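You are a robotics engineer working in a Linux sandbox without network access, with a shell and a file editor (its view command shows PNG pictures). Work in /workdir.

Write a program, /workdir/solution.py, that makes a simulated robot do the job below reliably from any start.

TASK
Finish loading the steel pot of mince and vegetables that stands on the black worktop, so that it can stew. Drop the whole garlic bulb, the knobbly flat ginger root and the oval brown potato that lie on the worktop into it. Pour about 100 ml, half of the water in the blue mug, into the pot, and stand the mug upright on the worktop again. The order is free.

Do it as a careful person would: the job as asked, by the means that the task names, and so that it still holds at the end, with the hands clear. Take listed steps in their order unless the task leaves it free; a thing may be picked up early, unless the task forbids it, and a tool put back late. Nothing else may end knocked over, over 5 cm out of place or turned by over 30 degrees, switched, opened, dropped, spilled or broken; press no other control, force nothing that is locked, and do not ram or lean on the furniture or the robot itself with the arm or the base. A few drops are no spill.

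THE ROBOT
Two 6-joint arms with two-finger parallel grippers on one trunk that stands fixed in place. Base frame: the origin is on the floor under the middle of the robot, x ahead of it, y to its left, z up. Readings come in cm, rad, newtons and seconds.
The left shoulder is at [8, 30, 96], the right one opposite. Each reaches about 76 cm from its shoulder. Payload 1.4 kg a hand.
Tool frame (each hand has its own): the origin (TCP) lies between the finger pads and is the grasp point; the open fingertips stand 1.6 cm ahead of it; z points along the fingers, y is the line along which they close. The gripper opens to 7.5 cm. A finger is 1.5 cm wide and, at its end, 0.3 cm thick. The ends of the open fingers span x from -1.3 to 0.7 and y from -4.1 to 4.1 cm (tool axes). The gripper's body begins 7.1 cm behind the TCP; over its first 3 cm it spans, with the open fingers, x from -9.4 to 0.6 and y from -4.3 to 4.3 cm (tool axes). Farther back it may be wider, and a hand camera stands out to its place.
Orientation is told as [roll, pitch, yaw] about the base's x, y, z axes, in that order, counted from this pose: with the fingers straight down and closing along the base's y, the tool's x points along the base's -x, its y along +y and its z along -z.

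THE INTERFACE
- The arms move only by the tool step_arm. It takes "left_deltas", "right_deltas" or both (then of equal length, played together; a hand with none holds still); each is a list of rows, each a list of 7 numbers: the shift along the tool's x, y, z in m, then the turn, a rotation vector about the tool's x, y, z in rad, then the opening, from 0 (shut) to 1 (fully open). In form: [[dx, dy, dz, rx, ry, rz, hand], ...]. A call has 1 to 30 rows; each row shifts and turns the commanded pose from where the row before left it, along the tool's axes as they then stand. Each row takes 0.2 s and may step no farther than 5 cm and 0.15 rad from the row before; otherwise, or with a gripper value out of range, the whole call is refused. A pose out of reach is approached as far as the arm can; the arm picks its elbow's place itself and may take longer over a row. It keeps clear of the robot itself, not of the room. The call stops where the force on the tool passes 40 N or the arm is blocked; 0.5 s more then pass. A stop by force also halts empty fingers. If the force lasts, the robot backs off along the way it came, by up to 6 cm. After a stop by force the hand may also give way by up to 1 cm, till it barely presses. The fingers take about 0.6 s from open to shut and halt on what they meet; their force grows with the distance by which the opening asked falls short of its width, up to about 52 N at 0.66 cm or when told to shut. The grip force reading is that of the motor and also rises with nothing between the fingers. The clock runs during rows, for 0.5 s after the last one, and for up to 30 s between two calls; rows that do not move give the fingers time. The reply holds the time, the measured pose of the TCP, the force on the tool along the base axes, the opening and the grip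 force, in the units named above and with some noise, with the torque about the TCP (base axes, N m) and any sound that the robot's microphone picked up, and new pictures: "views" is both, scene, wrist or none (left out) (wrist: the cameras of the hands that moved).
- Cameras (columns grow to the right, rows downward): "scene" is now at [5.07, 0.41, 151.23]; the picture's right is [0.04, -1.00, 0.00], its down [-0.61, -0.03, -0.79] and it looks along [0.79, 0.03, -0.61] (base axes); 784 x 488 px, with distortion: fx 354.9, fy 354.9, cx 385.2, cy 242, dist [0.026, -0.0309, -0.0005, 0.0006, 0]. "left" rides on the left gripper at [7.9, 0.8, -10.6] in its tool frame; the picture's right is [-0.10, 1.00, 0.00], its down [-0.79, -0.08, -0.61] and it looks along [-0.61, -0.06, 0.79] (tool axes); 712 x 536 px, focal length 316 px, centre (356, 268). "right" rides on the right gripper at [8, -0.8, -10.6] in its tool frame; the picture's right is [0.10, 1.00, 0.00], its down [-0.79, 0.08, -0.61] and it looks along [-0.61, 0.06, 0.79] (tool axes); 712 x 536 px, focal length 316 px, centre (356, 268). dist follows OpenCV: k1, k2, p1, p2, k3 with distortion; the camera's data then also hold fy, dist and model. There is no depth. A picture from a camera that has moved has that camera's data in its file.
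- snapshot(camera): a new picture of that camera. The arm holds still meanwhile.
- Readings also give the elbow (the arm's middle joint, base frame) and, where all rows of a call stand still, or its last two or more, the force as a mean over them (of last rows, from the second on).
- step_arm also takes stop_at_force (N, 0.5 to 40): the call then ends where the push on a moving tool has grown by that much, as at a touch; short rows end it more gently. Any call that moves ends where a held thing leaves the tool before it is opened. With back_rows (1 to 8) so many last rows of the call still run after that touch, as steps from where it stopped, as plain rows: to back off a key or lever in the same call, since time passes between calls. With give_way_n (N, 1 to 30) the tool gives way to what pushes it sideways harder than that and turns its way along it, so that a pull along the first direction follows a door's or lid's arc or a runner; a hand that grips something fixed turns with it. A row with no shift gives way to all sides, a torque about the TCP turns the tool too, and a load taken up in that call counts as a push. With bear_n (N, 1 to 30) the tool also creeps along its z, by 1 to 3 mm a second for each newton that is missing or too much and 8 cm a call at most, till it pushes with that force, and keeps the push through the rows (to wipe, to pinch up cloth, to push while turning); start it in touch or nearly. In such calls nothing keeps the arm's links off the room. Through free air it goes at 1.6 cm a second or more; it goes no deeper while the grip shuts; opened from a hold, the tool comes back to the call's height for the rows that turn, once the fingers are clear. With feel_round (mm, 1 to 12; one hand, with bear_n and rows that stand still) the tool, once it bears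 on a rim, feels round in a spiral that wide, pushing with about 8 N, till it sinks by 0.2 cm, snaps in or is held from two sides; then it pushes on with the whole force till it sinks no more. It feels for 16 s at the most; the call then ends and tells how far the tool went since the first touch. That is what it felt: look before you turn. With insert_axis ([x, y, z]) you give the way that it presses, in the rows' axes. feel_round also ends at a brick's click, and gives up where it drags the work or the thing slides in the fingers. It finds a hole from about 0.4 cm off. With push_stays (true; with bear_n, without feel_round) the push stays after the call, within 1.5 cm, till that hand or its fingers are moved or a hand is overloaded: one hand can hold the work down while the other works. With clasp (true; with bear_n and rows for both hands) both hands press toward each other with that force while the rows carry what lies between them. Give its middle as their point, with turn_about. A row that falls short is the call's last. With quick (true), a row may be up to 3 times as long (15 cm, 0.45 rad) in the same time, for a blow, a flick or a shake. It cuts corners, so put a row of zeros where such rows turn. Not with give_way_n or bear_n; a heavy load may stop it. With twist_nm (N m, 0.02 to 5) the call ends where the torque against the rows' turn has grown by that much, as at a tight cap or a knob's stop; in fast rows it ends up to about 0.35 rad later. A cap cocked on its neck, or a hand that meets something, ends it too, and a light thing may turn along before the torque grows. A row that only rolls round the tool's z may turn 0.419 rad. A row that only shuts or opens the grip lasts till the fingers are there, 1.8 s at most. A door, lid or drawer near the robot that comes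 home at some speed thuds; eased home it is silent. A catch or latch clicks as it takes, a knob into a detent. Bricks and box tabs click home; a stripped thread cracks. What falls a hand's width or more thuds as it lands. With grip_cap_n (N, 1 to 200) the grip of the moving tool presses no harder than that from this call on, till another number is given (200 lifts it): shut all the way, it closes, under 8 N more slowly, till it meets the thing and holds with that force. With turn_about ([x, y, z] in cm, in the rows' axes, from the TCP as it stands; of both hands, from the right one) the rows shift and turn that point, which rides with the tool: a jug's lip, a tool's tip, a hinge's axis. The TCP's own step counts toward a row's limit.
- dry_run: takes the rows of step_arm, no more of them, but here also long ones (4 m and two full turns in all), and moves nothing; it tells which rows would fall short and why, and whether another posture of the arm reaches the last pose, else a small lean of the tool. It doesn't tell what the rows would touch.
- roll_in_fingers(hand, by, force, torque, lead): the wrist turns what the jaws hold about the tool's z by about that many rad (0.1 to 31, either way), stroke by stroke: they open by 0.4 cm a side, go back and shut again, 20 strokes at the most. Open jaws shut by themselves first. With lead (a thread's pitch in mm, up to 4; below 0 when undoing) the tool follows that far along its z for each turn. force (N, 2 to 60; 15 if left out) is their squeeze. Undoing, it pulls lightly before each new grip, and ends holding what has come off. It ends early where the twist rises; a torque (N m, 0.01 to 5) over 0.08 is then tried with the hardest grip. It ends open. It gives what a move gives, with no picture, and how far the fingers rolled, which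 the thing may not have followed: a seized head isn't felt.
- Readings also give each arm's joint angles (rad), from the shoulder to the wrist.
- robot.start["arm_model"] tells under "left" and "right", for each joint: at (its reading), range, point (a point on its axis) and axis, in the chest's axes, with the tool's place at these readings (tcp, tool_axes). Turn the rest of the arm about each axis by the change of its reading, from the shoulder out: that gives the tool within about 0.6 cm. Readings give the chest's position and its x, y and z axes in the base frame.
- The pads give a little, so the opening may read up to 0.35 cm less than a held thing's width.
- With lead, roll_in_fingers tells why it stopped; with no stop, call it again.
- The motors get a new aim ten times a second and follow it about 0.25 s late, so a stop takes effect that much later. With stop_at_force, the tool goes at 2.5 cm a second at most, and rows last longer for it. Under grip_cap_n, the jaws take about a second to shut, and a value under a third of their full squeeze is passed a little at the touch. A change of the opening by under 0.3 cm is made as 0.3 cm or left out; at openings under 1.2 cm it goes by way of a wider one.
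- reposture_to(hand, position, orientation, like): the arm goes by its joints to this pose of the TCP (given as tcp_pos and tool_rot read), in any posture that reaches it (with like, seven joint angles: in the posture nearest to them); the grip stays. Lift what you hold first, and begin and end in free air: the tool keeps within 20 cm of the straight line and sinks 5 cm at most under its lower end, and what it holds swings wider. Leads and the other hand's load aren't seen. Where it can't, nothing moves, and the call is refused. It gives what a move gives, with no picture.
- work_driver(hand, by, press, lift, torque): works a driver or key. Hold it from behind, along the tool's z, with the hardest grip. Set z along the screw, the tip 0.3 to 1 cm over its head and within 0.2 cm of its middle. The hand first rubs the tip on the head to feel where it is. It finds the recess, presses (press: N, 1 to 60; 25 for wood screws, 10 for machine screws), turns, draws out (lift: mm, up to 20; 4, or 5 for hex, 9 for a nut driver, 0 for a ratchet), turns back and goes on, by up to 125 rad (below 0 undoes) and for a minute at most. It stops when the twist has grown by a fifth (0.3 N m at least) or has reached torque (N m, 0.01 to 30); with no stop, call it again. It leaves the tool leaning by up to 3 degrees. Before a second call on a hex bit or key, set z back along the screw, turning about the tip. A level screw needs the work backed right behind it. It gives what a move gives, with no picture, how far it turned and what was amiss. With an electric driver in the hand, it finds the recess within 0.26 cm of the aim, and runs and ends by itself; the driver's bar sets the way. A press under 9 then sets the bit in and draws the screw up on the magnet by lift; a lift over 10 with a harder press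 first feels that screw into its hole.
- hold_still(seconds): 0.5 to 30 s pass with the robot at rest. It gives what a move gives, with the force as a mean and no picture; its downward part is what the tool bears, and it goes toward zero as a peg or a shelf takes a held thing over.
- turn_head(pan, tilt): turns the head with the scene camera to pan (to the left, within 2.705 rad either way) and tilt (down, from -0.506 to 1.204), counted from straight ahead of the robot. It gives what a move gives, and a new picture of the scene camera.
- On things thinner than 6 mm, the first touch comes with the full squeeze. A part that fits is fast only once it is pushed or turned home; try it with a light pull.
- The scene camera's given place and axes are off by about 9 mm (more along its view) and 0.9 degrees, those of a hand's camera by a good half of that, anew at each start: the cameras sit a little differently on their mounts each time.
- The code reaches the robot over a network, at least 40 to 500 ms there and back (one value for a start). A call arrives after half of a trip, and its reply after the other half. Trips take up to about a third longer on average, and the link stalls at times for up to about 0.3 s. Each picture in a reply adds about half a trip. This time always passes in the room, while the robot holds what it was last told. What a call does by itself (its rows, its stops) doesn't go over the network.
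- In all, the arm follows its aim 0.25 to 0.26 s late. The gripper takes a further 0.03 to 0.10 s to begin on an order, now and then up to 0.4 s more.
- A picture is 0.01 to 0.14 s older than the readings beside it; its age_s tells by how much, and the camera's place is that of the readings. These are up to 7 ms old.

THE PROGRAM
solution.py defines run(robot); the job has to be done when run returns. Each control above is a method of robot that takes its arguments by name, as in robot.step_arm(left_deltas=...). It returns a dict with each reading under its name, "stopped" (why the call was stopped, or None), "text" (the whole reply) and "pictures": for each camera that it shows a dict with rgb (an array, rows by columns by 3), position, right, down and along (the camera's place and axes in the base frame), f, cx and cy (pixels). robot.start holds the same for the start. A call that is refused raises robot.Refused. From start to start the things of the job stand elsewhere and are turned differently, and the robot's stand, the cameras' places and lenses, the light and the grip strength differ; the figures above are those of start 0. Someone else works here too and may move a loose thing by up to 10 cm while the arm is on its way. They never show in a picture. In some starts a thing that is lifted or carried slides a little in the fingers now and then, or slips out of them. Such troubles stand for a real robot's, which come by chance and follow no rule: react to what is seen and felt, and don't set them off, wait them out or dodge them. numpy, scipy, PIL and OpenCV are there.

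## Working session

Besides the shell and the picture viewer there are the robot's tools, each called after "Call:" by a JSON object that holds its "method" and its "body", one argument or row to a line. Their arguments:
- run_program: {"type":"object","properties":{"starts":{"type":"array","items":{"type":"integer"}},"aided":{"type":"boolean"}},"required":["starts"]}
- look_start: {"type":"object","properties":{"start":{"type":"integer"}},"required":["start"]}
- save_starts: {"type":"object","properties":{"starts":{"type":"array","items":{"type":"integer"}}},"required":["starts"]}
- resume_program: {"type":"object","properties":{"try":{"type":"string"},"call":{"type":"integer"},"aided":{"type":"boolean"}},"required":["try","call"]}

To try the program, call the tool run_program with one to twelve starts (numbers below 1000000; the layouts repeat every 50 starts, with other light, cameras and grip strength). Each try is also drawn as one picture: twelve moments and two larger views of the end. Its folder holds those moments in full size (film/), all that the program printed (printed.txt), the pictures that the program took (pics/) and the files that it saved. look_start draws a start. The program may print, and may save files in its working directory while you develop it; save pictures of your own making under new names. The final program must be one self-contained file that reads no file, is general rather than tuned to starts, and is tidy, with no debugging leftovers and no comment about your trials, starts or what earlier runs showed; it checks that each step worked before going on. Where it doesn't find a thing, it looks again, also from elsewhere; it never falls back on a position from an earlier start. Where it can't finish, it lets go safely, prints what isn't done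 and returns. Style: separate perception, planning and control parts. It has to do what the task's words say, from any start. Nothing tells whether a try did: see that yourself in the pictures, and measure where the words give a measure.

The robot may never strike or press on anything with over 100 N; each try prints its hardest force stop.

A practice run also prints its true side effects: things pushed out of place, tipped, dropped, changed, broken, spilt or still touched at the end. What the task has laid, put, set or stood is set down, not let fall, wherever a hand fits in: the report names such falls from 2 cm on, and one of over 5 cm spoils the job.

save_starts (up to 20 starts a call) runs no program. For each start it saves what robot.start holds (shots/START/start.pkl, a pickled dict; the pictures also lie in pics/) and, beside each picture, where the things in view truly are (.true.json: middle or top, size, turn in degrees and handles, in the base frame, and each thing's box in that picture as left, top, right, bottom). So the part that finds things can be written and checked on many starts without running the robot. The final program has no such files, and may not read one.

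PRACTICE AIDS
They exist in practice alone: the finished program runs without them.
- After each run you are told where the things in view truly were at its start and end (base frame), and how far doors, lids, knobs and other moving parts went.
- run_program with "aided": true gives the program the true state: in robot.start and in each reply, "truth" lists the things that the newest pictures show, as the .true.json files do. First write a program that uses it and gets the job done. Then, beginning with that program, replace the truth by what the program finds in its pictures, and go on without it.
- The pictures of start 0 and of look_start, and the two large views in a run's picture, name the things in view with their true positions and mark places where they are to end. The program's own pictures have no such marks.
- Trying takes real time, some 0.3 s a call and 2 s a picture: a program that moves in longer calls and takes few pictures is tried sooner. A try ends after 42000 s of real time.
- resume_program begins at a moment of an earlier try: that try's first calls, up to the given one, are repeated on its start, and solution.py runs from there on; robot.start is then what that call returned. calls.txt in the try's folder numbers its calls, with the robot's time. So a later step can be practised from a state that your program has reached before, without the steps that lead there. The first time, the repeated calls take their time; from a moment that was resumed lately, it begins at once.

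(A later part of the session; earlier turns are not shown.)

```bash
cd /workdir; cat src/30_robot.py
```

```text
# ======================================================================================
# Model of the robot
# ======================================================================================

FINGERS_DOWN = np.diag([-1.0, 1.0, -1.0])
FULL_OPENING = 7.5
FINGERTIP = np.array([-0.3, 0.0, 1.6])
FINGER_WEDGE = 0.82
OFF_THE_FINGERS = np.array([math.sin(FINGER_WEDGE / 2), 0.0, math.cos(FINGER_WEDGE / 2)])
FINGER_APEX = np.array([0.45, 3.88, 1.55])
NO_LOAD = np.zeros(4)


def tool_axes(heading, pitch, roll=0.0):
    """The fingers lean toward the heading by pitch from straight down, then roll about themselves."""
    return about(UP, heading) @ about(-LEFT, pitch) @ FINGERS_DOWN @ about(UP, roll)


def hand_balls(opening):
    """Balls that cover the hand and its camera, in the tool frame."""
    balls = []
    for z, back, radius in [(1.35, -1.3, 0.22), (0.6, -2.1, 0.3), (-0.4, -3.2, 0.42), (-1.6, -4.5, 0.6),
                            (-3.2, -6.4, 0.9), (-5.4, -9.0, 1.35)]:
        count = 3 if z > -1 else 4 if z > -3 else 5
        for x in np.linspace(back + radius, 0.7 - radius, count):
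            balls += [[x, side * (opening / 2 + radius), z, radius] for side in (-1, 1)]
    rail = max(3.0, opening / 2 + 0.8, 5.2 - opening / 2)
    balls += [[x, y, -8.4, 2.0] for x in (-8.0, -4.4, -0.8) for y in (-rail, 0, rail)]
    balls += [[-4.4, 0, z, 3.4] for z in (-12.0, -15.5, -19.0)]
    balls += [[x, 0, -12.2, 1.6] for x in (0.5, 3.0, 5.5)] + [[8.7, 0, -11.6, 2.5]]
    return np.array(balls)


class Linkage:
    """Kinematics and statics of one arm, for single postures or poses as well as arrays of them."""
    SHOULDER_OUT, UPPER_ARM, FOREARM, WRIST_LINK, ELBOW_CRANK = 2.0, 26.4, 25.23, 7.4, 0.2395
    WRIST_TO_TCP = np.array([4.41, 0.0, 16.67])
    LOWEST = np.array([-1.5, -1.3, 0.52, -1.5, -1.5, -2.0])
    HIGHEST = np.array([1.5, 1.75, 2.95, 1.5, 1.5, 2.0])
    STIFFNESS = np.array([80.0, 71.0, 67.0, 10.4, 6.7, 8.1])

    def __init__(self, side):
        self.sign = 1 if side == "left" else -1
        self.base = np.array([6.0, 30.0 * self.sign, 96.0])
        self.offsets = np.zeros(6)      # the true joint angles less those that are read
        self.most_lag = 0.125           # a joint that lags its command by much more counts as blocked

    def frames(self, joints):
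        """A point on each joint's axis, the axes' directions and the tool's pose."""
        swing, shoulder, elbow, wrist, yaw, roll = np.moveaxis(joints, -1, 0)
        out, normal = bearing(swing), bearing(swing + math.pi / 2)

        def from_upright(angle):
            return np.sin(angle)[..., None] * out + np.cos(angle)[..., None] * UP

        def mixed(first, second, angle):
            return np.cos(angle)[..., None] * first + np.sin(angle)[..., None] * second

        link = from_upright(shoulder + elbow + wrist)
        yaw_axis = from_upright(shoulder + elbow + wrist - math.pi / 2)
        z, y = mixed(link, normal, yaw), mixed(normal, -link, yaw)
        axes = np.stack([mixed(-yaw_axis, -y, roll), mixed(y, -yaw_axis, roll), z], -1)
        at_shoulder = self.base + self.SHOULDER_OUT * out
        at_elbow = at_shoulder + self.UPPER_ARM * from_upright(shoulder)
        at_wrist = at_elbow + self.FOREARM * from_upright(shoulder + elbow - self.ELBOW_CRANK)
        at_hand = at_wrist + self.WRIST_LINK * link
        points = np.stack([self.base + 0 * out, at_shoulder, at_elbow, at_wrist, at_hand, at_hand], -2)
        directions = np.stack([UP + 0 * out, normal, normal, normal, yaw_axis, -z], -2)
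        return points, directions, Pose(at_hand + axes @ self.WRIST_TO_TCP, axes)

    def pose(self, joints):
        return self.frames(joints)[2]

    def joints(self, pose, within_reach=False):
        """The posture for a tool pose. For one too far off it is overstretched, or else falls short."""
        hand = pose.position - pose.axes @ self.WRIST_TO_TCP - self.base
        swing = azimuth(hand)
        out = bearing(swing)
        yaw = np.arcsin(np.clip(dot(pose.z, bearing(swing + math.pi / 2)), -1, 1))
        pitch = np.arctan2(dot(pose.z, out), -pose.z[..., 2])
        under = -np.cos(pitch)[..., None] * out - np.sin(pitch)[..., None] * UP
        roll = np.arctan2(dot(under, pose.axes[..., 1]), dot(under, pose.axes[..., 0]))
        ahead = dot(hand, out) - self.SHOULDER_OUT - self.WRIST_LINK * np.sin(pitch)
        above = hand[..., 2] + self.WRIST_LINK * np.cos(pitch)
        upper, fore = self.UPPER_ARM, self.FOREARM
        cosine = (ahead ** 2 + above ** 2 - upper ** 2 - fore ** 2) / (2 * upper * fore)
        bend = np.arccos(np.clip(cosine, -1, 1)) - np.sqrt(np.maximum(cosine - 1, 0))
        if within_reach:
            bend = np.maximum(bend, self.LOWEST[2] - self.ELBOW_CRANK + 0.05)
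        shoulder = np.arctan2(ahead, above) - np.arctan2(fore * np.sin(bend), upper + fore * np.cos(bend))
        elbow = bend + self.ELBOW_CRANK
        return np.stack([swing, shoulder, elbow, math.pi - pitch - shoulder - elbow, yaw, roll], -1)

    def margin(self, joints):
        """How far the nearest joint is from the end of its useful range; below 0 it is past it."""
        return np.minimum(joints - self.LOWEST, self.HIGHEST - joints).min(-1)

    def jacobian(self, joints, point):
        """How a point that rides on the hand shifts (first three rows) and turns with each joint."""
        points, directions, _ = self.frames(joints)
        return np.vstack([np.cross(directions, point - points).T, directions.T])

    def sag(self, joints, load):
        """How far a load (x, y, z in the tool frame, and kg) bends each of the soft joints."""
        points, directions, pose = self.frames(joints)
        levers = np.cross(directions, pose.carry(load[None, :3]) - points)[..., 2]
        return -levers * load[3] * 0.0981 / self.STIFFNESS

    def lag(self, joints, load):
        """The most by which a joint that bears the load stays behind its command."""
        sag = self.sag(joints, load)
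        return (np.abs(sag) + np.maximum(np.sign(sag) * self.offsets, 0)).max(-1)

    def body(self, joints, riders):
        """Centres and radii of balls that cover the forearm, the wrist and what rides on the tool."""
        points, directions, pose = self.frames(joints)
        elbow, wrist, hand = points[..., 2, :], points[..., 3, :], points[..., 4, :]
        links = np.stack([(elbow + wrist) / 2, (elbow + 3 * wrist) / 4, wrist,
                          hand + 5.5 * directions[..., 4, :]], -2)
        centres = np.concatenate([pose.carry(riders[:, :3]), links], -2)
        return centres, np.r_[riders[:, 3], 4.0, 4.0, 4.5, 3.8]
```

```bash
cd /workdir; cat src/40_perception.py
```

```text
# ======================================================================================
# Perception
# ======================================================================================

MAP_STEP = 0.25


class View:
    """A picture without distortion, the camera's pose (right, down, along) and colour maps of it."""

    def __init__(self, picture):
        self.focal = np.array([picture["f"], picture.get("fy", picture["f"])], float)
        self.centre = np.array([picture["cx"], picture["cy"]], float)
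        rgb = np.ascontiguousarray(picture["rgb"])
        if picture.get("dist") is not None:
            lens = np.vstack([np.c_[np.diag(self.focal), self.centre], UP])
            rgb = cv2.undistort(rgb, lens, np.array(picture["dist"], float))
        self.rgb = cv2.GaussianBlur(rgb.astype(np.float32), (0, 0), 0.6)
        axes = np.array([picture["right"], picture["down"], picture["along"]], float).T
        self.camera = Pose(np.array(picture["position"], float), Rotation.from_matrix(axes).as_matrix())
        self.hidden = np.zeros(rgb.shape[:2], bool)

    @property
    def eye(self):
        return self.camera.position

    def project(self, points):
        local = (points - self.eye) @ self.camera.axes
        return local[..., :2] / np.maximum(local[..., 2:], 0.1) * self.focal + self.centre

    def rays(self, pixels):
        flat = (pixels - self.centre) / self.focal
        return unit(np.concatenate([flat, np.ones_like(flat[..., :1])], -1) @ self.camera.axes.T)

    def covered(self, points):
        """The pixels inside the convex outline of these points."""
        mask = np.zeros(self.hidden.shape, np.uint8)
        corners = np.clip(self.project(points), -4000, 4000).astype(np.int32)
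        return cv2.fillConvexPoly(mask, cv2.convexHull(corners), 1) > 0

    def lookup(self, image, points):
        """The image's values where the points show, and 0 where they are out of sight."""
        padded = np.pad(np.where(self.hidden, 0, image).astype(np.float32), 1)
        pixels = np.clip(self.project(points) + 1.5, 0, np.array(padded.shape[::-1]) - 1).astype(int)
        return padded[pixels[..., 1], pixels[..., 0]]

    def sample(self, image, pixels):
        """The image's values between pixels, and NaN where they are out of sight."""
        return ndimage.map_coordinates(np.where(self.hidden, np.nan, image), [pixels[..., 1], pixels[..., 0]],
                                       order=1, mode="constant", cval=np.nan)

    def sees(self, points):
        return self.lookup(~self.hidden, points) > 0

    @cached_property
    def tints(self):
        """Redness and yellowness: log ratios of the channels, counted from the room's greys."""
        logs = np.log(self.rgb + 6)
        tints = logs[..., :2] - logs[..., 1:]
        grey = (self.rgb[..., 1] > 50) & (np.abs(tints).max(-1) < 0.25) & ~self.hidden
        return np.moveaxis(tints - (np.median(tints[grey], 0) if grey.any() else 0), -1, 0)

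    @cached_property
    def brightness(self):
        return np.log(self.rgb[..., 0] + 25)

    @cached_property
    def blueness(self):
        return 2 * (self.rgb[..., 2] - self.rgb[..., 0]) / (self.rgb[..., 2] + self.rgb[..., 0] + 25)

    def likeness(self, colour):
        """For each pixel, from -1 to 1, how well it has the colour."""
        red, yellow = self.tints
        dark, bright = np.percentile(self.brightness[~self.hidden], [12, 85])
        light = ramp(self.brightness, dark, bright)
        if colour == "tan":
            match = ramp(light, 0.1, 0.3) * ramp(yellow, 0.17, 0.3) * ramp(yellow, 0.95, 0.75) * ramp(red, 0.02, 0.1)
        elif colour == "white":
            match = ramp(light, 0.3, 0.55) * ramp(np.abs(yellow), 0.25, 0.15) * ramp(np.abs(red), 0.2, 0.12)
        elif colour == "yellow":
            match = ramp(light, 0.3, 0.5) * ramp(yellow, 0.75, 1.0) * ramp(np.abs(red - 0.1), 0.25, 0.15)
        elif colour == "blue":
            match = ramp(-red - yellow, 0.3, 0.7)
        else:
            match = ramp(cv2.GaussianBlur(np.abs(red - cv2.GaussianBlur(red, (0, 0), 2.5)), (0, 0), 2), 0.03, 0.08)
        return 2 * match - 1


def hide_hand(view, tool, opening):
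    """Mark the pixels of a hand camera's view that the hand itself takes up."""
    half = opening / 2
    finger = np.array([(0.75, -0.05, 1.65), (0.75, 0.4, 1.65), (-1.3, -0.05, 1.65), (0.7, 2.7, -5.9),
                       (0.7, 0.0, -6.5), (-9.0, 0.0, -6.0), (0.7, 1.6, -7.2)])
    rail = max(4.6, 6.0 - half)
    parts = [(finger + half * LEFT) * [1, side, 1] for side in (-1, 1)]
    parts.append(np.array([(x, y, z) for x in (0.7, -9.4) for y in (-rail, rail) for z in (-6.0, -12.0)]))
    hand = np.any([view.covered(tool.carry(part)) for part in parts], 0)
    view.hidden = view.hidden | ndimage.binary_dilation(hand, iterations=3)


def camera_mount(view, tool):
    """The hand camera's pose on the open hand, from where the fingertips show against a light wall."""
    mount = tool.inverse() @ view.camera
    rays = []
    for side in (-1, 1):
        expected = view.project(tool.carry(FINGER_APEX[None] * [1, side, 1]))[0]
        left, top = expected.astype(int) - 36
        patch = view.rgb[top:top + 80, left:left + 72].mean(-1)
        wall, finger = np.median(patch[:8]), np.percentile(patch[-10:], 10)
        labels, count = ndimage.label(patch < (wall + finger) / 2)
        if wall < 1.5 * finger or count == 0:
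            return None
        rows, columns = np.nonzero(labels == 1 + np.bincount(labels[-1], minlength=count + 1)[1:].argmax())
        apex = np.array([left + columns[rows <= rows.min() + 2].mean(), top + rows.min() - 0.5])
        rays.append(tool.axes.T @ view.rays(apex))
    reach = np.linalg.lstsq(np.c_[-rays[0], rays[1]], 2 * FINGER_APEX[1] * LEFT, rcond=None)[0]
    position = FINGER_APEX * [1, 0, 1] - (rays[0] * reach[0] + rays[1] * reach[1]) / 2
    return Pose(position, mount.axes) if length(position - mount.position) < 2.5 else None


def straight_edges(view):
    """For each straight edge, the normal of the plane through it and the camera, and its length."""
    grey = view.rgb.mean(-1)
    contrast = np.log(cv2.GaussianBlur(grey, (0, 0), 0.4) + 25) - np.log(cv2.GaussianBlur(grey, (0, 0), 12) + 25)
    found = cv2.createLineSegmentDetector().detect(np.clip(128 + 260 * contrast, 0, 255).astype(np.uint8))[0]
    ends = np.zeros((0, 2, 2)) if found is None else found.reshape(-1, 2, 2).astype(float)
    shunned = ndimage.binary_dilation(view.hidden | (view.blueness > 0.6), iterations=4)
    shunned[:3] = shunned[-3:] = shunned[:, :3] = shunned[:, -3:] = True
    probes = np.array([[0.8, 0.2], [0.5, 0.5], [0.2, 0.8]]) @ ends
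    pixels = np.clip(probes, 0, np.array(grey.shape[::-1]) - 1).astype(int)
    lengths = length(ends[:, 0] - ends[:, 1])
    keep = (lengths > 18) & ~shunned[pixels[..., 1], pixels[..., 0]].any(1)
    return unit(np.cross(view.rays(ends[keep, 0]), view.rays(ends[keep, 1]))), lengths[keep]


def room_correction(view, doubt):
    """The turn that lines the picture's edges (tiles, cupboards) up with the base axes.

    doubt is the spread of the error expected. Returns the rotation vector and its covariance.
    """
    normals, lengths = straight_edges(view)
    trials = np.stack(combinations(*[np.linspace(-2.6, 2.6, 17) * doubt] * 3), -1)
    misses = np.abs(np.einsum("kij,nj->kni", rotation(trials), normals)).min(-1, initial=1)
    support = (np.minimum(lengths, 120) * np.exp(-(misses / (0.008 + 0.12 * doubt)) ** 2)).sum(-1)
    correction = trials[np.argmax(support - 25 * dot(trials, trials) / doubt ** 2)]
    noise = np.hypot(0.002, 0.25 / lengths)
    for tolerance in (0.015, 0.01, 0.008, 0.006, 0.006, 0.006):
        corrected = normals @ rotation(correction).T
        along = np.eye(3)[np.abs(corrected).argmin(-1)]
        miss, slope = dot(corrected, along), np.cross(corrected, along)
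        weight = 1 / (noise * (1 + miss ** 2 / (tolerance ** 2 + noise ** 2))) ** 2
        information = (slope.T * weight) @ slope
        step = np.linalg.solve(information + np.eye(3) / doubt ** 2,
                               slope.T @ (weight * miss) + correction / doubt ** 2)
        correction = rotation_vector(rotation(-step) @ rotation(correction))
    return correction, 4 * np.linalg.inv(information + np.eye(3))


def ball_outline(view, thing):
    """Points round each ball as the camera sees it, their outward directions, and which are on the outline."""
    centres, radii = thing.balls[:, :3] - view.eye, thing.balls[:, 3]
    sight = unit(centres)[:, None]
    side = unit(np.cross(sight, view.camera.axes[:, 1]))
    angles = round_angles(28)[:, None]
    sine = np.minimum(radii / length(centres), 0.9)[:, None, None]
    outward = (np.cos(angles) * side + np.sin(angles) * np.cross(sight, side)) * np.sqrt(1 - sine ** 2) - sight * sine
    points = (centres[:, None] + radii[:, None, None] * outward).reshape(-1, 3)
    gaps = np.sqrt(np.maximum(dot(centres, centres) - (unit(points) @ centres.T) ** 2, 0)) - radii
    return points + view.eye, outward.reshape(-1, 3), gaps.min(-1) > -0.02


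def rim_outline(view, thing, radius, height):
    """A circle round a vessel's axis, in the same form as ball_outline."""
    radial = bearing(round_angles(72)) @ thing.pose.axes.T
    points = thing.position + height * thing.pose.z + radius * radial
    outward = unit(np.cross(np.cross(thing.pose.z, radial), points - view.eye))
    return points, outward * np.sign(dot(outward, radial))[:, None], np.ones(72, bool)


def wall_outline(view, mug):
    """The two straight sides of the mug, in the same form as ball_outline."""
    axis = mug.pose.z
    toward = view.eye - mug.position - axis * dot(view.eye - mug.position, axis)
    cosine = min(MUG.radius / length(toward), 0.95)
    sides = np.repeat([-1.0, 1.0], 14)[:, None] * np.cross(axis, unit(toward))
    outward = cosine * unit(toward) + math.sqrt(1 - cosine ** 2) * sides
    depths = np.tile(np.linspace(0.8, 7.0, 14), 2)[:, None]
    return mug.top - depths * axis + (MUG.radius - 0.021 * depths) * outward, outward, np.ones(28, bool)


def outlines(view, thing):
    """A thing's outlines, each with the image that is higher inside of it than outside."""
    if thing.shape is POT:
        return [(view.brightness, rim_outline(view, thing, POT.radius - 0.1, POT.height - 0.25))]
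    if thing.shape is MUG:
        return [(view.brightness, rim_outline(view, thing, MUG_WHITE_RADIUS, MUG.height)),
                (view.blueness, wall_outline(view, thing))]
    return [(view.brightness, ball_outline(view, thing))]


def blue_outlines(view, mug):
    """The borders of the mug's blue outer wall, which stay clear in any light: sides, foot and near rim."""
    toward = bearing(round_angles(72)) @ mug.pose.axes.T @ unit(view.eye - mug.top)
    rim, inward, _ = rim_outline(view, mug, MUG_WHITE_RADIUS, MUG.height)
    foot, outward, _ = rim_outline(view, mug, *MUG_FOOT)
    borders = [wall_outline(view, mug), (rim, -inward, toward > 0.4), (foot, outward, toward > 0.4)]
    return [(view.blueness, border) for border in borders]


def find_edges(view, image, pixels, normals, reach):
    """Along each normal, where within reach the image falls most steeply, and by how much."""
    steps = np.arange(-reach - 1, reach + 1.01, 0.5)
    profiles = view.sample(image, pixels[:, None] + normals[:, None] * steps[:, None])
    falls, steps = np.nan_to_num(profiles[:, :-2] - profiles[:, 2:]), steps[1:-1]
    best = (falls * (1 - 0.3 * (steps / reach) ** 2))[:, 1:-1].argmax(-1) + 1
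    before, peak, after = (falls[np.arange(len(best)), best + k] for k in (-1, 0, 1))
    fraction = np.clip((before - after) / np.minimum(before - 2 * peak + after, -1e-6), -1, 1)
    return pixels + normals * (steps[best] + 0.25 * fraction)[:, None], peak


def standing_freedoms(shape, shift):
    """A standing thing may shift and, unless it is round, turn about the upright."""
    return np.diag([shift, shift, shift, 0, 0, 0.3])[[0, 1, 2] if shape.is_round else [0, 1, 2, 5]]


def fit_outline(view, thing, freedoms, reaches, outlines=outlines):
    """Move a thing till its outline lies on the picture's edges.

    Each row of freedoms is a likely step: a shift and a turn about the thing's foot. reaches are the
    shrinking distances within which edges are sought. Returns the thing and the share of outline that fits.
    """
    def moved(values):
        change = values @ freedoms
        return Thing(thing.shape, Pose(thing.position + change[:3], rotation(change[3:]) @ thing.pose.axes))

    pixel = max(dot(thing.top - view.eye, view.camera.z), 5.0) / view.focal[0]
    values, share = np.zeros(len(freedoms)), 0.0
    for reach in reaches:
        reach = max(reach / pixel, 1.5)
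        targets = []
        for image, (points, outward, shown) in outlines(view, moved(values)):
            shown = shown & view.sees(points)
            pixels = view.project(points[shown])
            normals = unit(view.project(points[shown] + 0.1 * outward[shown]) - pixels)
            edges, strength = find_edges(view, image, pixels, normals, reach)
            targets.append((shown, edges, normals, ramp(strength, 0.02, 0.15)))
        weights = np.concatenate([target[3] for target in targets])
        if weights.sum() < 12:
            return thing, 0.0

        def misses(trial):
            return np.concatenate([dot(view.project(outline[0][shown]) - edges, normals)
                                   for (_, outline), (shown, edges, normals, _) in
                                   zip(outlines(view, moved(trial)), targets)])

        scale = max(reach / 4, 0.5)
        values = least_squares(lambda trial: np.r_[misses(trial) * weights / scale, trial], values,
                               loss="soft_l1" if reach > 8 else "cauchy", max_nfev=12).x
        share = np.mean(np.exp(-(misses(values) / max(1.0, 0.15 / pixel)) ** 2) * (weights > 0.3))
    return moved(values), share


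def probes(view, thing, margin):
    """Points that should show the thing's colour and points that should not, margin from its outline."""
    if thing.shape is POT:
        ring = [rim_outline(view, thing, radius, POT.height)[0] for radius in (13.4, 14.2 + margin, 12.6 - margin)]
        return ring[0], np.vstack(ring[1:])
    if thing.shape is MUG:
        toward = azimuth(thing.pose.axes.T @ (view.eye - thing.position))
        near = bearing(toward + np.linspace(-0.9, 0.9, 9))
        sides, outward, _ = (part[::2] for part in wall_outline(view, thing))
        blue = thing.pose.carry(np.vstack([3.9 * near + (9.4 - 1.3 * margin) * UP, 3.6 * near + 1.5 * margin * UP]))
        other = thing.pose.carry(np.vstack([(3.6 - margin) * bearing(round_angles(18)) + MUG.height * UP,
                                            3.7 * near - 1.5 * margin * UP]))
        low = dot(thing.top - sides, thing.pose.z) > 2.5
        return np.vstack([blue, (sides - margin * outward)[low]]), np.vstack([other, sides + margin * outward])
    points, outward, shown = ball_outline(view, thing)
    stride = max(1, shown.sum() // 36)
    points, outward = points[shown][::stride], outward[shown][::stride]
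    return np.vstack([points - margin * outward, thing.balls[:, :3]]), points + margin * outward


def best_placing(view, image, things, spans, step, margin):
    """Try each thing at shifts within spans; the one that best matches the image, and how well (up to 1)."""
    shifts = np.stack(combinations(*[np.arange(-int(span / step), int(span / step) + 1) * step for span in spans]), -1)
    best = (things[0], -1.0)
    for thing in things:
        inner, outer = probes(view, thing, margin)
        values = view.lookup(image, np.vstack([inner, outer]) + shifts[:, None])
        scores = (values[:, :len(inner)].mean(-1) - values[:, len(inner):].mean(-1)) / 2
        index = np.argmax(scores - 0.002 * length(shifts))
        if scores[index] > best[1]:
            best = (Thing(thing.shape, thing.pose.shifted(shifts[index])), float(scores[index]))
    return best


def colour_spots(view, image, height, size, count, allowed=None):
    """Places on the worktop over which the image has its strongest patches of about this size."""
    x, y = np.meshgrid(np.arange(25.0, 100.0, 0.5), np.arange(-80.0, 65.0, 0.5), indexing="ij")
    places = np.stack([x, y, np.full_like(x, WORKTOP_Z)], -1)
    seen = np.maximum(view.lookup(image, places + height * UP), 0)
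    patches = ndimage.gaussian_filter(seen, 0.6 * size) - 0.8 * ndimage.gaussian_filter(seen, 1.6 * size)
    peaks = (patches == ndimage.maximum_filter(patches, int(2 * size))) & (patches > 0.08)
    if allowed is not None:
        peaks &= allowed(places)
    return places[peaks][np.argsort(-patches[peaks])[:count]]


def vessel_pixels(view, vessel, grow=0.0):
    return view.covered(np.vstack([rim_outline(view, vessel, vessel.shape.radius + grow, height)[0]
                                   for height in (0.0, vessel.shape.height)]))


def with_handles(view, vessel, beside, before):
    """The vessel turned so that its handles lie where they show, beside its body or before it."""
    body = vessel_pixels(view, vessel, 0.2)
    yaws = round_angles(120)
    points = Pose(vessel.position, about(UP, yaws)).carry(vessel.shape.balls[:, :3])
    in_front = dot(points - vessel.position, level_part(view.eye - vessel.position)) > 0
    scores = view.lookup(np.where(body, 0, beside), points) + in_front * view.lookup(np.where(body, before, 0), points)
    best = np.argmax(ndimage.gaussian_filter1d(scores.sum(-1), 1.0, mode="wrap"))
    return standing(vessel.shape, vessel.position, yaws[best])


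def with_mug_handle(view, mug):
    """The handle is blue like the body, but paler."""
    blue = view.likeness("blue")
    wall = vessel_pixels(view, mug) & (blue > 0.9) & ~view.hidden
    if not wall.any():
        return mug
    paler = ramp(np.median(view.blueness[wall]) - view.blueness, 0.1, 0.3) * (blue > 0)
    return with_handles(view, mug, blue, 1.3 * paler - 0.3)


def ridges(view):
    """From -1 to 1, how much brighter each pixel is than its surroundings."""
    fine = cv2.GaussianBlur(view.brightness, (0, 0), 0.8) - cv2.GaussianBlur(view.brightness, (0, 0), 4.0)
    return np.clip(fine / 0.15, -1, 1)


def fit_on_worktop(view, thing):
    """Fit a thing seen from afar, then slide it along the line of sight till it stands on the worktop."""
    thing, share = fit_outline(view, thing, standing_freedoms(thing.shape, 1.5), (0.7, 0.4, 0.3))
    sight = thing.top - view.eye
    return Thing(thing.shape, thing.pose.shifted(sight * (WORKTOP_Z - thing.position[2]) / sight[2])), share


def find_pot(view, last_seen=None):
    """The pot, found by its bright rim round its speckled filling or near where it was last seen, or None."""
    bright = ridges(view)
    spots = list(colour_spots(view, view.likeness("speckled"), POT.filled_to, 16.0, 3))
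    for spot in spots if last_seen is None else [last_seen.position, *spots]:
        trials = [standing(POT, spot + nearer * unit(view.eye - spot)) for nearer in (-4, -2, 0, 2, 4)]
        pot, score = best_placing(view, bright, trials, (8, 6, 0), 0.35, 0.4)
        if score > 0.3:
            pot, share = fit_on_worktop(view, pot)
            if share > 0.5:
                wire = 2 * ramp(ndimage.maximum_filter(bright, 3), 0.2, 0.8) - 1
                return with_handles(view, pot, wire, np.minimum(wire, 0.5))
    return None


def find_moved_pot(view, pot):
    """The pot, if its rim, which an arm may partly hide, shows somewhere else than it did; else None."""
    found, score = best_placing(view, ridges(view), [pot], (11, 11, 0), 0.35, 0.4)
    return found if score > 0.2 and length(found.position - pot.position) > 1.5 else None


def patches_in_pot(view, pot, colour):
    """A map, in steps of MAP_STEP round the pot's middle, of smooth light patches on its filling."""
    steps = np.arange(-POT.radius, POT.radius, MAP_STEP)
    offsets = np.stack(np.meshgrid(steps, steps, [POT.filled_to + 2.0], indexing="ij"), -1)[:, :, 0]
    places = pot.position + offsets
    at_rim = places + (view.eye - places) * (pot.top - places)[..., 2:] / (view.eye - places)[..., 2:]
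    inside = (length(offsets[..., :2]) < POT.radius - 1.5) & (length(at_rim - pot.top) < POT.radius - 1.3)
    light = view.lookup(view.brightness, places)
    smooth = view.lookup(np.minimum(view.likeness(colour), -view.likeness("speckled")), places) > 0
    return inside & smooth & (light > np.percentile(light[inside], 40) + 0.2)


def find_new_in_pot(before, after, food, pot):
    """The food, if a patch of its colour has appeared in the pot from one map to the other, or None."""
    new = ndimage.binary_opening(after & ~ndimage.binary_dilation(before), np.ones((4, 4)))
    if new.sum() * MAP_STEP ** 2 < 3.0:
        return None
    x, y = np.median(np.argwhere(new), 0) * MAP_STEP - POT.radius
    return standing(food, pot.position + [x, y, POT.filled_to - 1.0])


def find_mug(view):
    blue = view.likeness("blue")
    placings = [best_placing(view, blue, [standing(MUG, spot)], (5, 4, 0), 0.3, 0.5)
                for spot in colour_spots(view, blue, 4.0, 7.0, 4)]
    for mug, score in sorted(placings, key=lambda placing: -placing[1]):
        if score > 0.55:
            mug, share = fit_on_worktop(view, mug)
            if share > 0.4:
                return with_mug_handle(view, mug)
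    return None


def find_bottle(view):
    """The oil bottle, found by its yellow label; it only matters as something to keep clear of."""
    spots = colour_spots(view, view.likeness("yellow"), 9.5, 7.0, 1)
    return standing(BOTTLE, spots[0] + 3.5 * unit(level_part(spots[0] - view.eye))) if len(spots) else None


def find_food(view, food, pot, others):
    """The food as it lies on the worktop, near the pot and clear of the other things, or None."""
    image = view.likeness(food.colour)
    for vessel in (thing for thing in [pot, *others] if thing.shape.radius):
        image = np.where(view.covered(rim_outline(view, vessel, vessel.shape.radius, vessel.shape.height)[0]), 0, image)

    def allowed(places):
        distance = length(places - pot.position)
        free = [length(places - thing.position) > 3.0 + thing.shape.radius for thing in others]
        return np.all([distance > POT.radius, distance < 52.0, *free], 0)

    ways = [(food, [0.0], 0.0)] if food.is_round else [
        (shape, yaws, odds) for shape, odds in ((food, 0.0), (overturned(food), -0.08))
        for yaws in round_angles(24).reshape(2, 12)]
    placings = [(*best_placing(view, image, [standing(shape, spot, yaw) for yaw in yaws], (1.6, 1.6, 0), 0.4, 0.4), odds)
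                for spot in colour_spots(view, image, food.height / 2, 5.5, 6, allowed) for shape, yaws, odds in ways]
    best, best_match = None, 1.3
    for thing, score, odds in sorted(placings, key=lambda placing: -placing[1])[:4]:
        thing, share = fit_on_worktop(view, thing)
        if score + share + odds > best_match:
            best, best_match = thing, score + share + odds
    return best


def find_again(view, thing, span):
    """A thing in a hand camera's view, within span of where it is expected, or None."""
    image = cv2.GaussianBlur(view.likeness(thing.shape.colour).astype(np.float32), (0, 0), 1.5)
    best, best_match = None, 0.85
    for turns in [[0.0]] if thing.shape.is_round else [[-0.25, 0.0, 0.25], [math.pi]]:
        trials = [Thing(thing.shape, Pose(thing.position, about(UP, turn) @ thing.pose.axes)) for turn in turns]
        found, _ = best_placing(view, image, trials, (span,) * 3, 0.45, 0.55)
        found, score = best_placing(view, image, [found], (0.6,) * 3, 0.15, 0.35)
        found, share = fit_outline(view, found, standing_freedoms(thing.shape, 1.0), (0.6, 0.35, 0.2, 0.15))
        if score + share > best_match:
            best, best_match = found, score + share + 0.05
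    return best


def find_held_mug(view, mug, just_taken):
    """The mug in the fingers, or None; all in the tool frame.

    Once the fingers have centred it, it can only slide off their wedge and swing about the pinch.
    """
    pinch = FINGERTIP - 1.5 * OFF_THE_FINGERS

    def freedoms(thing):
        shifts = np.eye(3) if just_taken else OFF_THE_FINGERS[None]
        turns = np.array([0.1 * LEFT, 0.03 * np.cross(LEFT, thing.pose.z)])
        return np.block([[shifts, 0 * shifts], [np.cross(turns, thing.position - pinch), turns]])

    image = cv2.GaussianBlur(view.likeness("blue").astype(np.float32), (0, 0), 1.5)
    slipped = [Thing(MUG, Pose(pinch + slide * OFF_THE_FINGERS, about(LEFT, swing)) @ mug.pose.shifted(-pinch))
               for slide, swing in zip(*combinations(np.arange(-0.6, 2.0, 0.3), np.linspace(-0.5, 0.5, 15)))]
    best, best_share = None, 0.35
    for trial in (mug, best_placing(view, image, slipped, (0, 0, 0), 1.0, 0.35)[0]):
        found, share = fit_outline(view, trial, freedoms(trial), (0.7, 0.4, 0.25, 0.2), blue_outlines)
        if share > best_share:
            best, best_share = found, share + 0.05
    return best


def find_water(view, mug, least, most):
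    """The water in the standing mug, from where its surface meets the far wall, or None."""
    angles = azimuth(mug.position - view.eye) + np.linspace(-1.2, 1.2, 80)
    depths = np.arange(depth_of_water(most), depth_of_water(least), 0.04)
    wall = mug.top + MUG_INNER_RADIUS * bearing(angles) - depths[:, None, None] * UP
    at_rim = wall + (view.eye - wall) * depths[:, None, None] / (view.eye - wall)[..., 2:]
    open_to_view = (length(at_rim - mug.top) < MUG_INNER_RADIUS - 0.2) | (depths[:, None] < 2.0)
    shade = np.where(open_to_view, view.sample(view.brightness, view.project(wall)), np.nan)
    shade = ndimage.uniform_filter1d(np.nan_to_num(shade), 3, 0) + 0 * shade
    falls = np.ma.masked_invalid(shade[:-6] - shade[6:])
    strength = np.ma.median(falls, 1).filled(0) * (falls.count(1) >= 12)
    best = int(np.argmax(strength))
    return water_at_depth(depths[best + 3]) if strength[best] > 0.04 else None
```

```bash
cd /workdir; cat src/50_planning.py
```

```text
# ======================================================================================
# Planning
# ======================================================================================

TIP_CLEARANCE = 0.45
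PINCH_RADIUS = 3.35
PINCH_OPENING = 3.6
TILT_RESERVE = math.radians(7)
SWING_RESERVE = math.radians(4)
INFEASIBLE = 100.0
RANDOM = np.random.default_rng(0)


def beyond(sideways, upward):
    """Signed distance to a box's corner, from the signed distances to its side and to its top."""
    return np.hypot(np.maximum(sideways, 0), np.maximum(upward, 0)) + np.minimum(np.maximum(sideways, upward), 0)


def distance_to(thing, points):
    """Distance from each point to a standing thing; only a lower bound for points that are far off."""
    shape = thing.shape
    offsets = points - thing.position
    radial, height = np.hypot(offsets[..., 0], offsets[..., 1]), offsets[..., 2]
    distance = np.full(radial.shape, 100.0)
    if shape.radius:
        wall = beyond(np.abs(radial - shape.radius + shape.wall / 2) - shape.wall / 2, height - shape.height)
        distance = np.minimum(wall, beyond(radial - shape.radius, height - shape.filled_to))
    if len(shape.balls):
        extent = (length(shape.balls[:, :2]) + shape.balls[:, 3]).max()
        near = (radial < extent + 7) & (height < shape.height + 7)
        to_balls = (length(points[near][:, None] - thing.balls[:, :3]) - thing.balls[:, 3]).min(-1)
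        distance[near] = np.minimum(distance[near], to_balls)
    return distance


def clearance(linkage, joints, riders, things, worktop=True):
    """The least gap between the arm, with what rides on its tool, and the things and the worktop."""
    centres, radii = linkage.body(joints, riders)
    gaps = [distance_to(thing, centres) for thing in things]
    gaps.append(centres[..., 2] - WORKTOP_Z if worktop else np.full(centres.shape[:-1], 100.0))
    return (np.min(gaps, 0) - radii).min(-1)


def riders_with(opening, held=None):
    """Balls for the hand and for what it holds (a thing in the tool frame)."""
    if held is None:
        return hand_balls(opening)
    balls = carried_balls(held)
    return np.vstack([hand_balls(opening), np.c_[held.pose.carry(balls[:, :3]), balls[:, 3]]])


def with_pot_filled(things, height):
    return [Thing(replace(POT, filled_to=height), thing.pose) if thing.shape is POT else thing for thing in things]


def shortfall(values, wanted):
    return np.maximum(wanted - values, 0)


def minimise(cost, ranges):
    """Random search that narrows round its best finds. cost takes one array for each range."""
    low, high = np.array(ranges, float).T
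    samples = RANDOM.uniform(low, high, (8000, len(low)))
    for spread in (0.12, 0.08, 0.05, 0.03, 0.015, 0.0):
        costs = cost(*samples.T)
        order = np.argsort(costs)[:16]
        best = samples[order]
        near = best[RANDOM.integers(0, 16, 500)] + spread * (high - low) * RANDOM.normal(size=(500, len(low)))
        samples = np.vstack([best, np.clip(near, low, high)])
    return best[0], costs[order[0]]


def strain_cost(linkage, joints, load):
    """The cost of holding a load in these postures: for a stretched elbow and for joints that lag."""
    spare = linkage.most_lag - linkage.lag(joints, load)
    return INFEASIBLE * (spare < 0) + 3 * (shortfall(spare, 0.04) / 0.04) ** 2 + 16 * shortfall(joints[..., 2], 0.95) ** 2


def posture_cost(linkage, joints, riders, things, least_gap, wanted_gap):
    """The cost of series of postures: INFEASIBLE or more where one is out of reach or has too little room."""
    margins = linkage.margin(joints).min(-1)
    gaps = np.zeros(len(joints))
    reached = margins > 0.02
    gaps[reached] = clearance(linkage, joints[reached], riders, things).min(-1)
    return (INFEASIBLE * ((gaps < least_gap) + 2 * ~reached + 20 * shortfall(margins, 0.02))
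            + 8 * shortfall(margins, 0.15) + 2 * (shortfall(gaps, wanted_gap) / (wanted_gap - least_gap)) ** 2)


def straight_path(linkage, start, goal, count=16):
    """Postures along the straight way between two tool poses."""
    steps = np.linspace(0, 1, count)[:, None]
    turn = rotation_vector(goal.axes @ start.axes.T)
    return linkage.joints(Pose(start.position + steps * (goal.position - start.position),
                               rotation(steps * turn) @ start.axes))


def plan_route(linkage, start, goal, riders, things, wanted=3.0, penalty=None):
    """A smooth path between two postures that keeps clear of the things; None if there is none.

    penalty(tool poses) tells how far each pose breaks a further rule; above 1 it is forbidden.
    """
    def curves(bends, count):
        t = np.linspace(0, 1, count)[:, None]
        return (start + t * (goal - start) + 3 * t * (1 - t) ** 2 * bends[..., :1, :]
                + 3 * t ** 2 * (1 - t) * bends[..., 1:, :])

    def faults(paths):
        poses = linkage.pose(paths)
        extra = np.zeros(paths.shape[:-1]) if penalty is None else penalty(poses)
        return clearance(linkage, paths, riders, things), linkage.margin(paths), extra, poses

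    end_gap, end_margin = (values.min() for values in faults(np.array([start, goal]))[:2])
    best, spread = np.zeros((2, 6)), np.array([0.25, 0.3, 0.35, 0.35, 0.15, 0.15])
    for attempt in range(14):
        bends = best + spread * RANDOM.normal(size=(48, 2, 6)) * RANDOM.uniform(0.1, 1.0, (48, 1, 1))
        bends[0] = best
        gaps, margins, extra, poses = faults(curves(bends, 26))
        costs = (3 * shortfall(gaps, wanted) ** 2 + 60 * shortfall(gaps, min(1.0, end_gap))
                 + 2000 * shortfall(margins, min(0.0, end_margin)) + 40 * extra).mean(-1)
        costs += 0.08 * length(np.diff(poses.position, axis=1)).sum(-1) + (bends ** 2).sum((1, 2))
        best, spread = bends[np.argmin(costs)], spread * 0.92
        path = curves(best, 60)
        gaps, margins, extra, _ = faults(path)
        safe = gaps.min() > min(0.6, end_gap - 0.3) and margins.min() > min(0.0, end_margin) - 0.04 and extra.max() < 1
        if safe and (attempt >= 5 or gaps.min() > wanted):
            return path
    return None


@dataclass(frozen=True, eq=False)
class Grip:
    """A way to take a thing: the tool's pose, the direction in which it backs off, and the opening."""
    pose: Pose
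    retreat: np.ndarray
    opening: float
    cost: float

    def backed_off(self, distance):
        return self.pose.shifted(distance * self.retreat)


def ranked_grips(linkage, thing, others, poses, retreats, opening, costs, backs):
    """The given grips that can be reached and approached, the best first."""
    stops = [poses.shifted(back * retreats) for back in backs] + [poses.shifted(1.2 * UP)]
    joints = np.stack([linkage.joints(stop) for stop in stops], 1)
    margins = linkage.margin(joints).min(-1)
    kept = np.flatnonzero(margins > 0.02)
    hand = hand_balls(opening)
    gaps = clearance(linkage, joints[kept], hand, others, worktop=False).min(-1)
    behind = hand if thing.shape is MUG else hand[hand[:, 2] < -3]
    own_gaps = clearance(linkage, joints[kept, :-1], behind, [thing]).min(-1)
    costs = (costs[kept] + 1.5 * shortfall(gaps, 1.6) ** 2 + 1.5 * shortfall(own_gaps, 1.0) ** 2
             + 6 * shortfall(margins[kept], 0.2) + 0.1 * joints[kept, 0, 5] ** 2 + 0.2 * joints[kept, 0, 4] ** 2)
    return [Grip(poses[kept[k]], retreats[kept[k]], opening, costs[k])
            for k in np.argsort(costs) if min(gaps[k], own_gaps[k]) > 0.05]


def food_grips(linkage, food, others):
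    """Grips across a food's narrow side, as deep between the fingers as the worktop allows."""
    shape = food.shape
    along = azimuth(food.pose.axes[:, 0])
    headings = round_angles(36) if shape.is_round else along + np.array([0, math.pi])
    heading, pitch, lean = combinations(headings, np.radians(np.arange(-25, 56, 5)), np.radians(np.arange(-25, 26, 5)))
    axes = about(UP, heading) @ about(FORWARD, lean) @ tool_axes(0.0, pitch)
    opening = min(FULL_OPENING, shape.grip_width + 2.4)
    target = food.pose.carry(np.array([shape.grip_point]))[0]
    corners = np.array([(x, side * (opening / 2 + 0.3), 0) for x in (-1, 1) for side in (-1, 1)])
    inward = np.array([-0.3, 0, -1.0])
    room = target[2] - WORKTOP_Z - TIP_CLEARANCE + (axes[:, 2] @ corners.T).min(-1)
    rise = axes[:, 2] @ inward
    depth = np.clip(room / rise, 0.3, 2.0)
    raised = shortfall(room, depth * rise)
    positions = target - turned(axes, FINGERTIP + depth[:, None] * inward) + raised[:, None] * UP
    costs = 6 * lean ** 2 + 1.5 * (pitch - 0.3) ** 2 + 4 * raised + 0.5 * shortfall(depth, 1.5)
    return ranked_grips(linkage, food, others, Pose(positions, axes), -axes[..., 2], opening, costs, (0, 2, 4.5, 7))


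def mug_grips(linkage, mug, others):
    """Pinches of the mug's wall from above, one finger inside and one outside.

    The fingers are wedges, so the part of them below the rim is centred on the place that is pinched.
    """
    where, sense, pitch, depth = combinations(round_angles(48), [-1, 1], np.radians(np.arange(10, 61, 5)), [3.0, 2.4])
    heading = where + sense * math.pi / 2
    axes = tool_axes(heading, pitch)
    ahead = 0.25 + depth / 2 * (np.tan(pitch) - np.tan(FINGER_WEDGE - pitch))
    tips = mug.top + PINCH_RADIUS * bearing(where) + ahead[:, None] * bearing(heading) - depth[:, None] * UP
    retreats = UP - np.tan(shortfall(0.2, pitch))[:, None] * bearing(heading)
    return ranked_grips(linkage, mug, others, Pose(tips - axes @ FINGERTIP, axes), retreats, PINCH_OPENING,
                        2.0 * (pitch - 0.4) ** 2 + (3.0 - depth), (0, 1.5, 3.7, 6.0))


def plan_release(linkage, held, opening, pot, things):
    """The posture that lets a held food go as low in the pot as the hand fits (or None), and its cost."""
    shape, riders = held.shape, riders_with(opening, held)
    middle = held.pose.carry(shape.height / 2 * UP[None])[0]
    extent = (length(shape.balls[:, :2]) + shape.balls[:, 3]).max()
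    lowest = POT.filled_to + shape.height / 2 + 0.5
    things = with_pot_filled(things, POT.filled_to - 1.5)

    def tool(radial, where, height, heading, pitch, roll):
        spots = pot.position + radial[..., None] * bearing(where) + height[..., None] * UP
        axes = tool_axes(azimuth(spots - linkage.base) + heading, pitch, roll)
        return Pose(spots - axes @ middle, axes)

    def cost(radial, where, height, *angles):
        tools = tool(radial, where, height, *angles)
        jaw_slope = np.abs(tools.axes[:, 2, 1])
        return (height - lowest + 0.1 * radial + 2 * jaw_slope + 40 * shortfall(0.3, jaw_slope)
                + posture_cost(linkage, linkage.joints(tools)[:, None], riders, things, 0.9, 2.0))

    best, least = minimise(cost, [(0, POT.radius - POT.wall - extent - 1.0), (-4, 4), (lowest, lowest + 10),
                                  (-0.6, 0.6), (0, 1.5), (-0.8, 0.8)])
    return (linkage.joints(tool(*best)) if least < INFEASIBLE else None), least


def plan_view(linkage, mount, target, things, misfit):
    """A posture with the target in the hand camera's view, or None; misfit rates the eye's offset from it."""
    def eyes_and_joints(heading, pitch, roll, across, down, distance):
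        axes = tool_axes(azimuth(target - linkage.base) + heading, pitch, roll)
        sight = unit(np.stack([across, down, np.ones_like(down)], -1))
        eyes = -distance[..., None] * turned(axes @ mount.axes, sight)
        return eyes, linkage.joints(Pose(target + eyes - axes @ mount.position, axes))

    def cost(*values):
        eyes, joints = eyes_and_joints(*values)
        return (misfit(eyes) + 0.15 * length(eyes) + 0.8 * np.abs(joints[:, 4:]).sum(-1)
                + posture_cost(linkage, joints[:, None], hand_balls(FULL_OPENING), things, 2.5, 4.0))

    best, least = minimise(cost, [(-0.8, 0.8), (0, 1.4), (-2, 2), (-0.4, 0.4), (-0.5, -0.25), (15, 26)])
    return eyes_and_joints(*best)[1] if least < INFEASIBLE else None


def plan_water_view(linkage, mount, mug, things, depth_seen):
    """A view about this far down the mug's inner wall."""
    def misfit(eyes):
        seen = 2 * MUG_INNER_RADIUS * eyes[:, 2] / np.maximum(length(level_part(eyes)) - MUG_INNER_RADIUS, 1)
        return np.abs(seen - depth_seen)

    return plan_view(linkage, mount, mug.top, things, misfit)


def plan_pot_view(linkage, mount, pot, things):
    """A view of the part of the pot's filling that its near wall hides from the head."""
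    inward = unit(level_part(pot.position))
    target = pot.position - (POT.radius - 4.0) * inward + POT.filled_to * UP
    return plan_view(linkage, mount, target, things, lambda eyes: 15 * shortfall(unit(eyes) @ inward, -0.15))


@dataclass(frozen=True, eq=False)
class Pour:
    """Where the lip stays, the direction in which the mug tips, and the lip's angle from the handle."""
    lip: np.ndarray
    direction: float
    lip_angle: float

    def mug_pose(self, tilt):
        axes = about(bearing(self.direction + math.pi / 2), tilt) @ about(UP, self.direction - self.lip_angle)
        return Pose(self.lip - turned(axes, MUG_WHITE_RADIUS * bearing(self.lip_angle) + MUG.height * UP), axes)

    def tool(self, held, tilt):
        return self.mug_pose(tilt) @ held.pose.inverse()


def pour_cost(linkage, pour, held, waters, things):
    """What it takes of the arm to tip the mug, which keeps the first of two amounts, down to the second."""
    first_tilt, last_tilt = tilt_keeping(waters[0]) - TILT_RESERVE, tilt_keeping(waters[1]) + SWING_RESERVE
    joints = np.stack([linkage.joints(pour.tool(held, np.full(len(pour.lip), tilt)))
                       for tilt in np.linspace(first_tilt, last_tilt, 3)], 1)
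    strains = [strain_cost(linkage, joints[:, k], mug_load(held, water))
               for k, water in enumerate(np.linspace(*waters, 3))]
    return (np.max(strains, 0) + 0.3 * (joints[:, 1, 4:] ** 2).sum(-1)
            + posture_cost(linkage, joints, riders_with(1.0, held), things, 1.2, 3.0))


def plan_pour(linkage, held, waters, pot, things):
    """A way to tip the held mug over the pot (or None), and its cost."""
    pinch, things = azimuth(held.pose.inverse().position), with_pot_filled(things, POT.filled_to + 3.0)

    def pours(radial, where, height, direction, from_pinch):
        lips = pot.top + radial[..., None] * bearing(where) + height[..., None] * UP
        return Pour(lips, direction, pinch + from_pinch)

    def cost(radial, where, height, direction, from_pinch):
        pour = pours(radial, where, height, direction, from_pinch)
        landing = length(level_part(pour.lip + 2.0 * bearing(direction) - pot.position))
        heel = length(level_part(pour.lip - 8.0 * bearing(direction) - pot.position))
        return (0.25 * height + (landing / 6) ** 2 + 20 * shortfall(8.5, landing) + 0.2 * shortfall(10.0, heel)
                + 0.7 * (1 + np.cos(from_pinch)) + 3 * shortfall(0.2, np.cos(pour.lip_angle))
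                + pour_cost(linkage, pour, held, waters, things))

    best, least = minimise(cost, [(0, 9), (-4, 4), (3, 14), (0, TURN), (1.2, TURN - 1.2)])
    return (pours(*best) if least < INFEASIBLE else None), least


def plan_carry(linkage, start, goal, held, pot, things, most_tilt):
    """A route for the held mug on which it tilts no more than this, and less till it is over the pot."""
    def overtilt(tools):
        mugs = tools @ held.pose
        tilts = angle_between(mugs.z, UP)
        outside = ramp(length(level_part(mugs.position + MUG.height * mugs.z - pot.position)), 7.0, 12.0)
        return shortfall(most_tilt, tilts) / 0.03 + 0.3 * outside * ramp(tilts, most_tilt - 0.35, most_tilt)

    return plan_route(linkage, start, goal, riders_with(1.0, held), things, 3.0, overtilt)


def plan_stand(linkage, held, load, home, front, things):
    """The tool's pose that stands a held thing at its home or, if need be, close by, and its cost.

    The worktop is known to reach as far forward as front.
    """
    def tools(x, y, turn):
        shifts = x[..., None] * FORWARD + y[..., None] * LEFT
        return Pose(home.position + shifts, about(UP, turn) @ home.pose.axes) @ held.pose.inverse()

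    def cost(x, y, turn):
        joints = np.stack([linkage.joints(tools(x, y, turn).shifted(z * UP)) for z in (0.0, 2.0)], 1)
        gaps = clearance(linkage, joints[:, 0], riders_with(PINCH_OPENING, held), things, worktop=False)
        return (0.5 * np.hypot(x, y) + turn ** 2 + 4 * shortfall(gaps, 2.0) + 0.5 * strain_cost(linkage, joints[:, 1], load)
                + 30 * shortfall(linkage.margin(joints).min(-1), 0.08))

    room = max(home.position[0] - front - MUG.radius, 0.0)
    best, least = minimise(cost, [(-min(room, 6.0), 0.5), (-6.0, 6.0), (-0.8, 0.8)])
    return tools(*best), least


def handover_place(linkage, mug, pot, front):
    """The mug as it would stand beside the pot near the worktop's edge, where both hands reach it."""
    ahead = front + MUG.radius - pot.position[0]
    beside = math.sqrt(max((POT.radius + MUG.radius + 3.0) ** 2 - ahead ** 2, 0.0))
    place = pot.position + ahead * FORWARD + math.copysign(beside, mug.position[1] - pot.position[1]) * LEFT
    turn = azimuth(place - linkage.base) - azimuth(mug.position - linkage.base)
    return standing(MUG, place, azimuth(mug.pose.axes[:, 0]) + turn)
```

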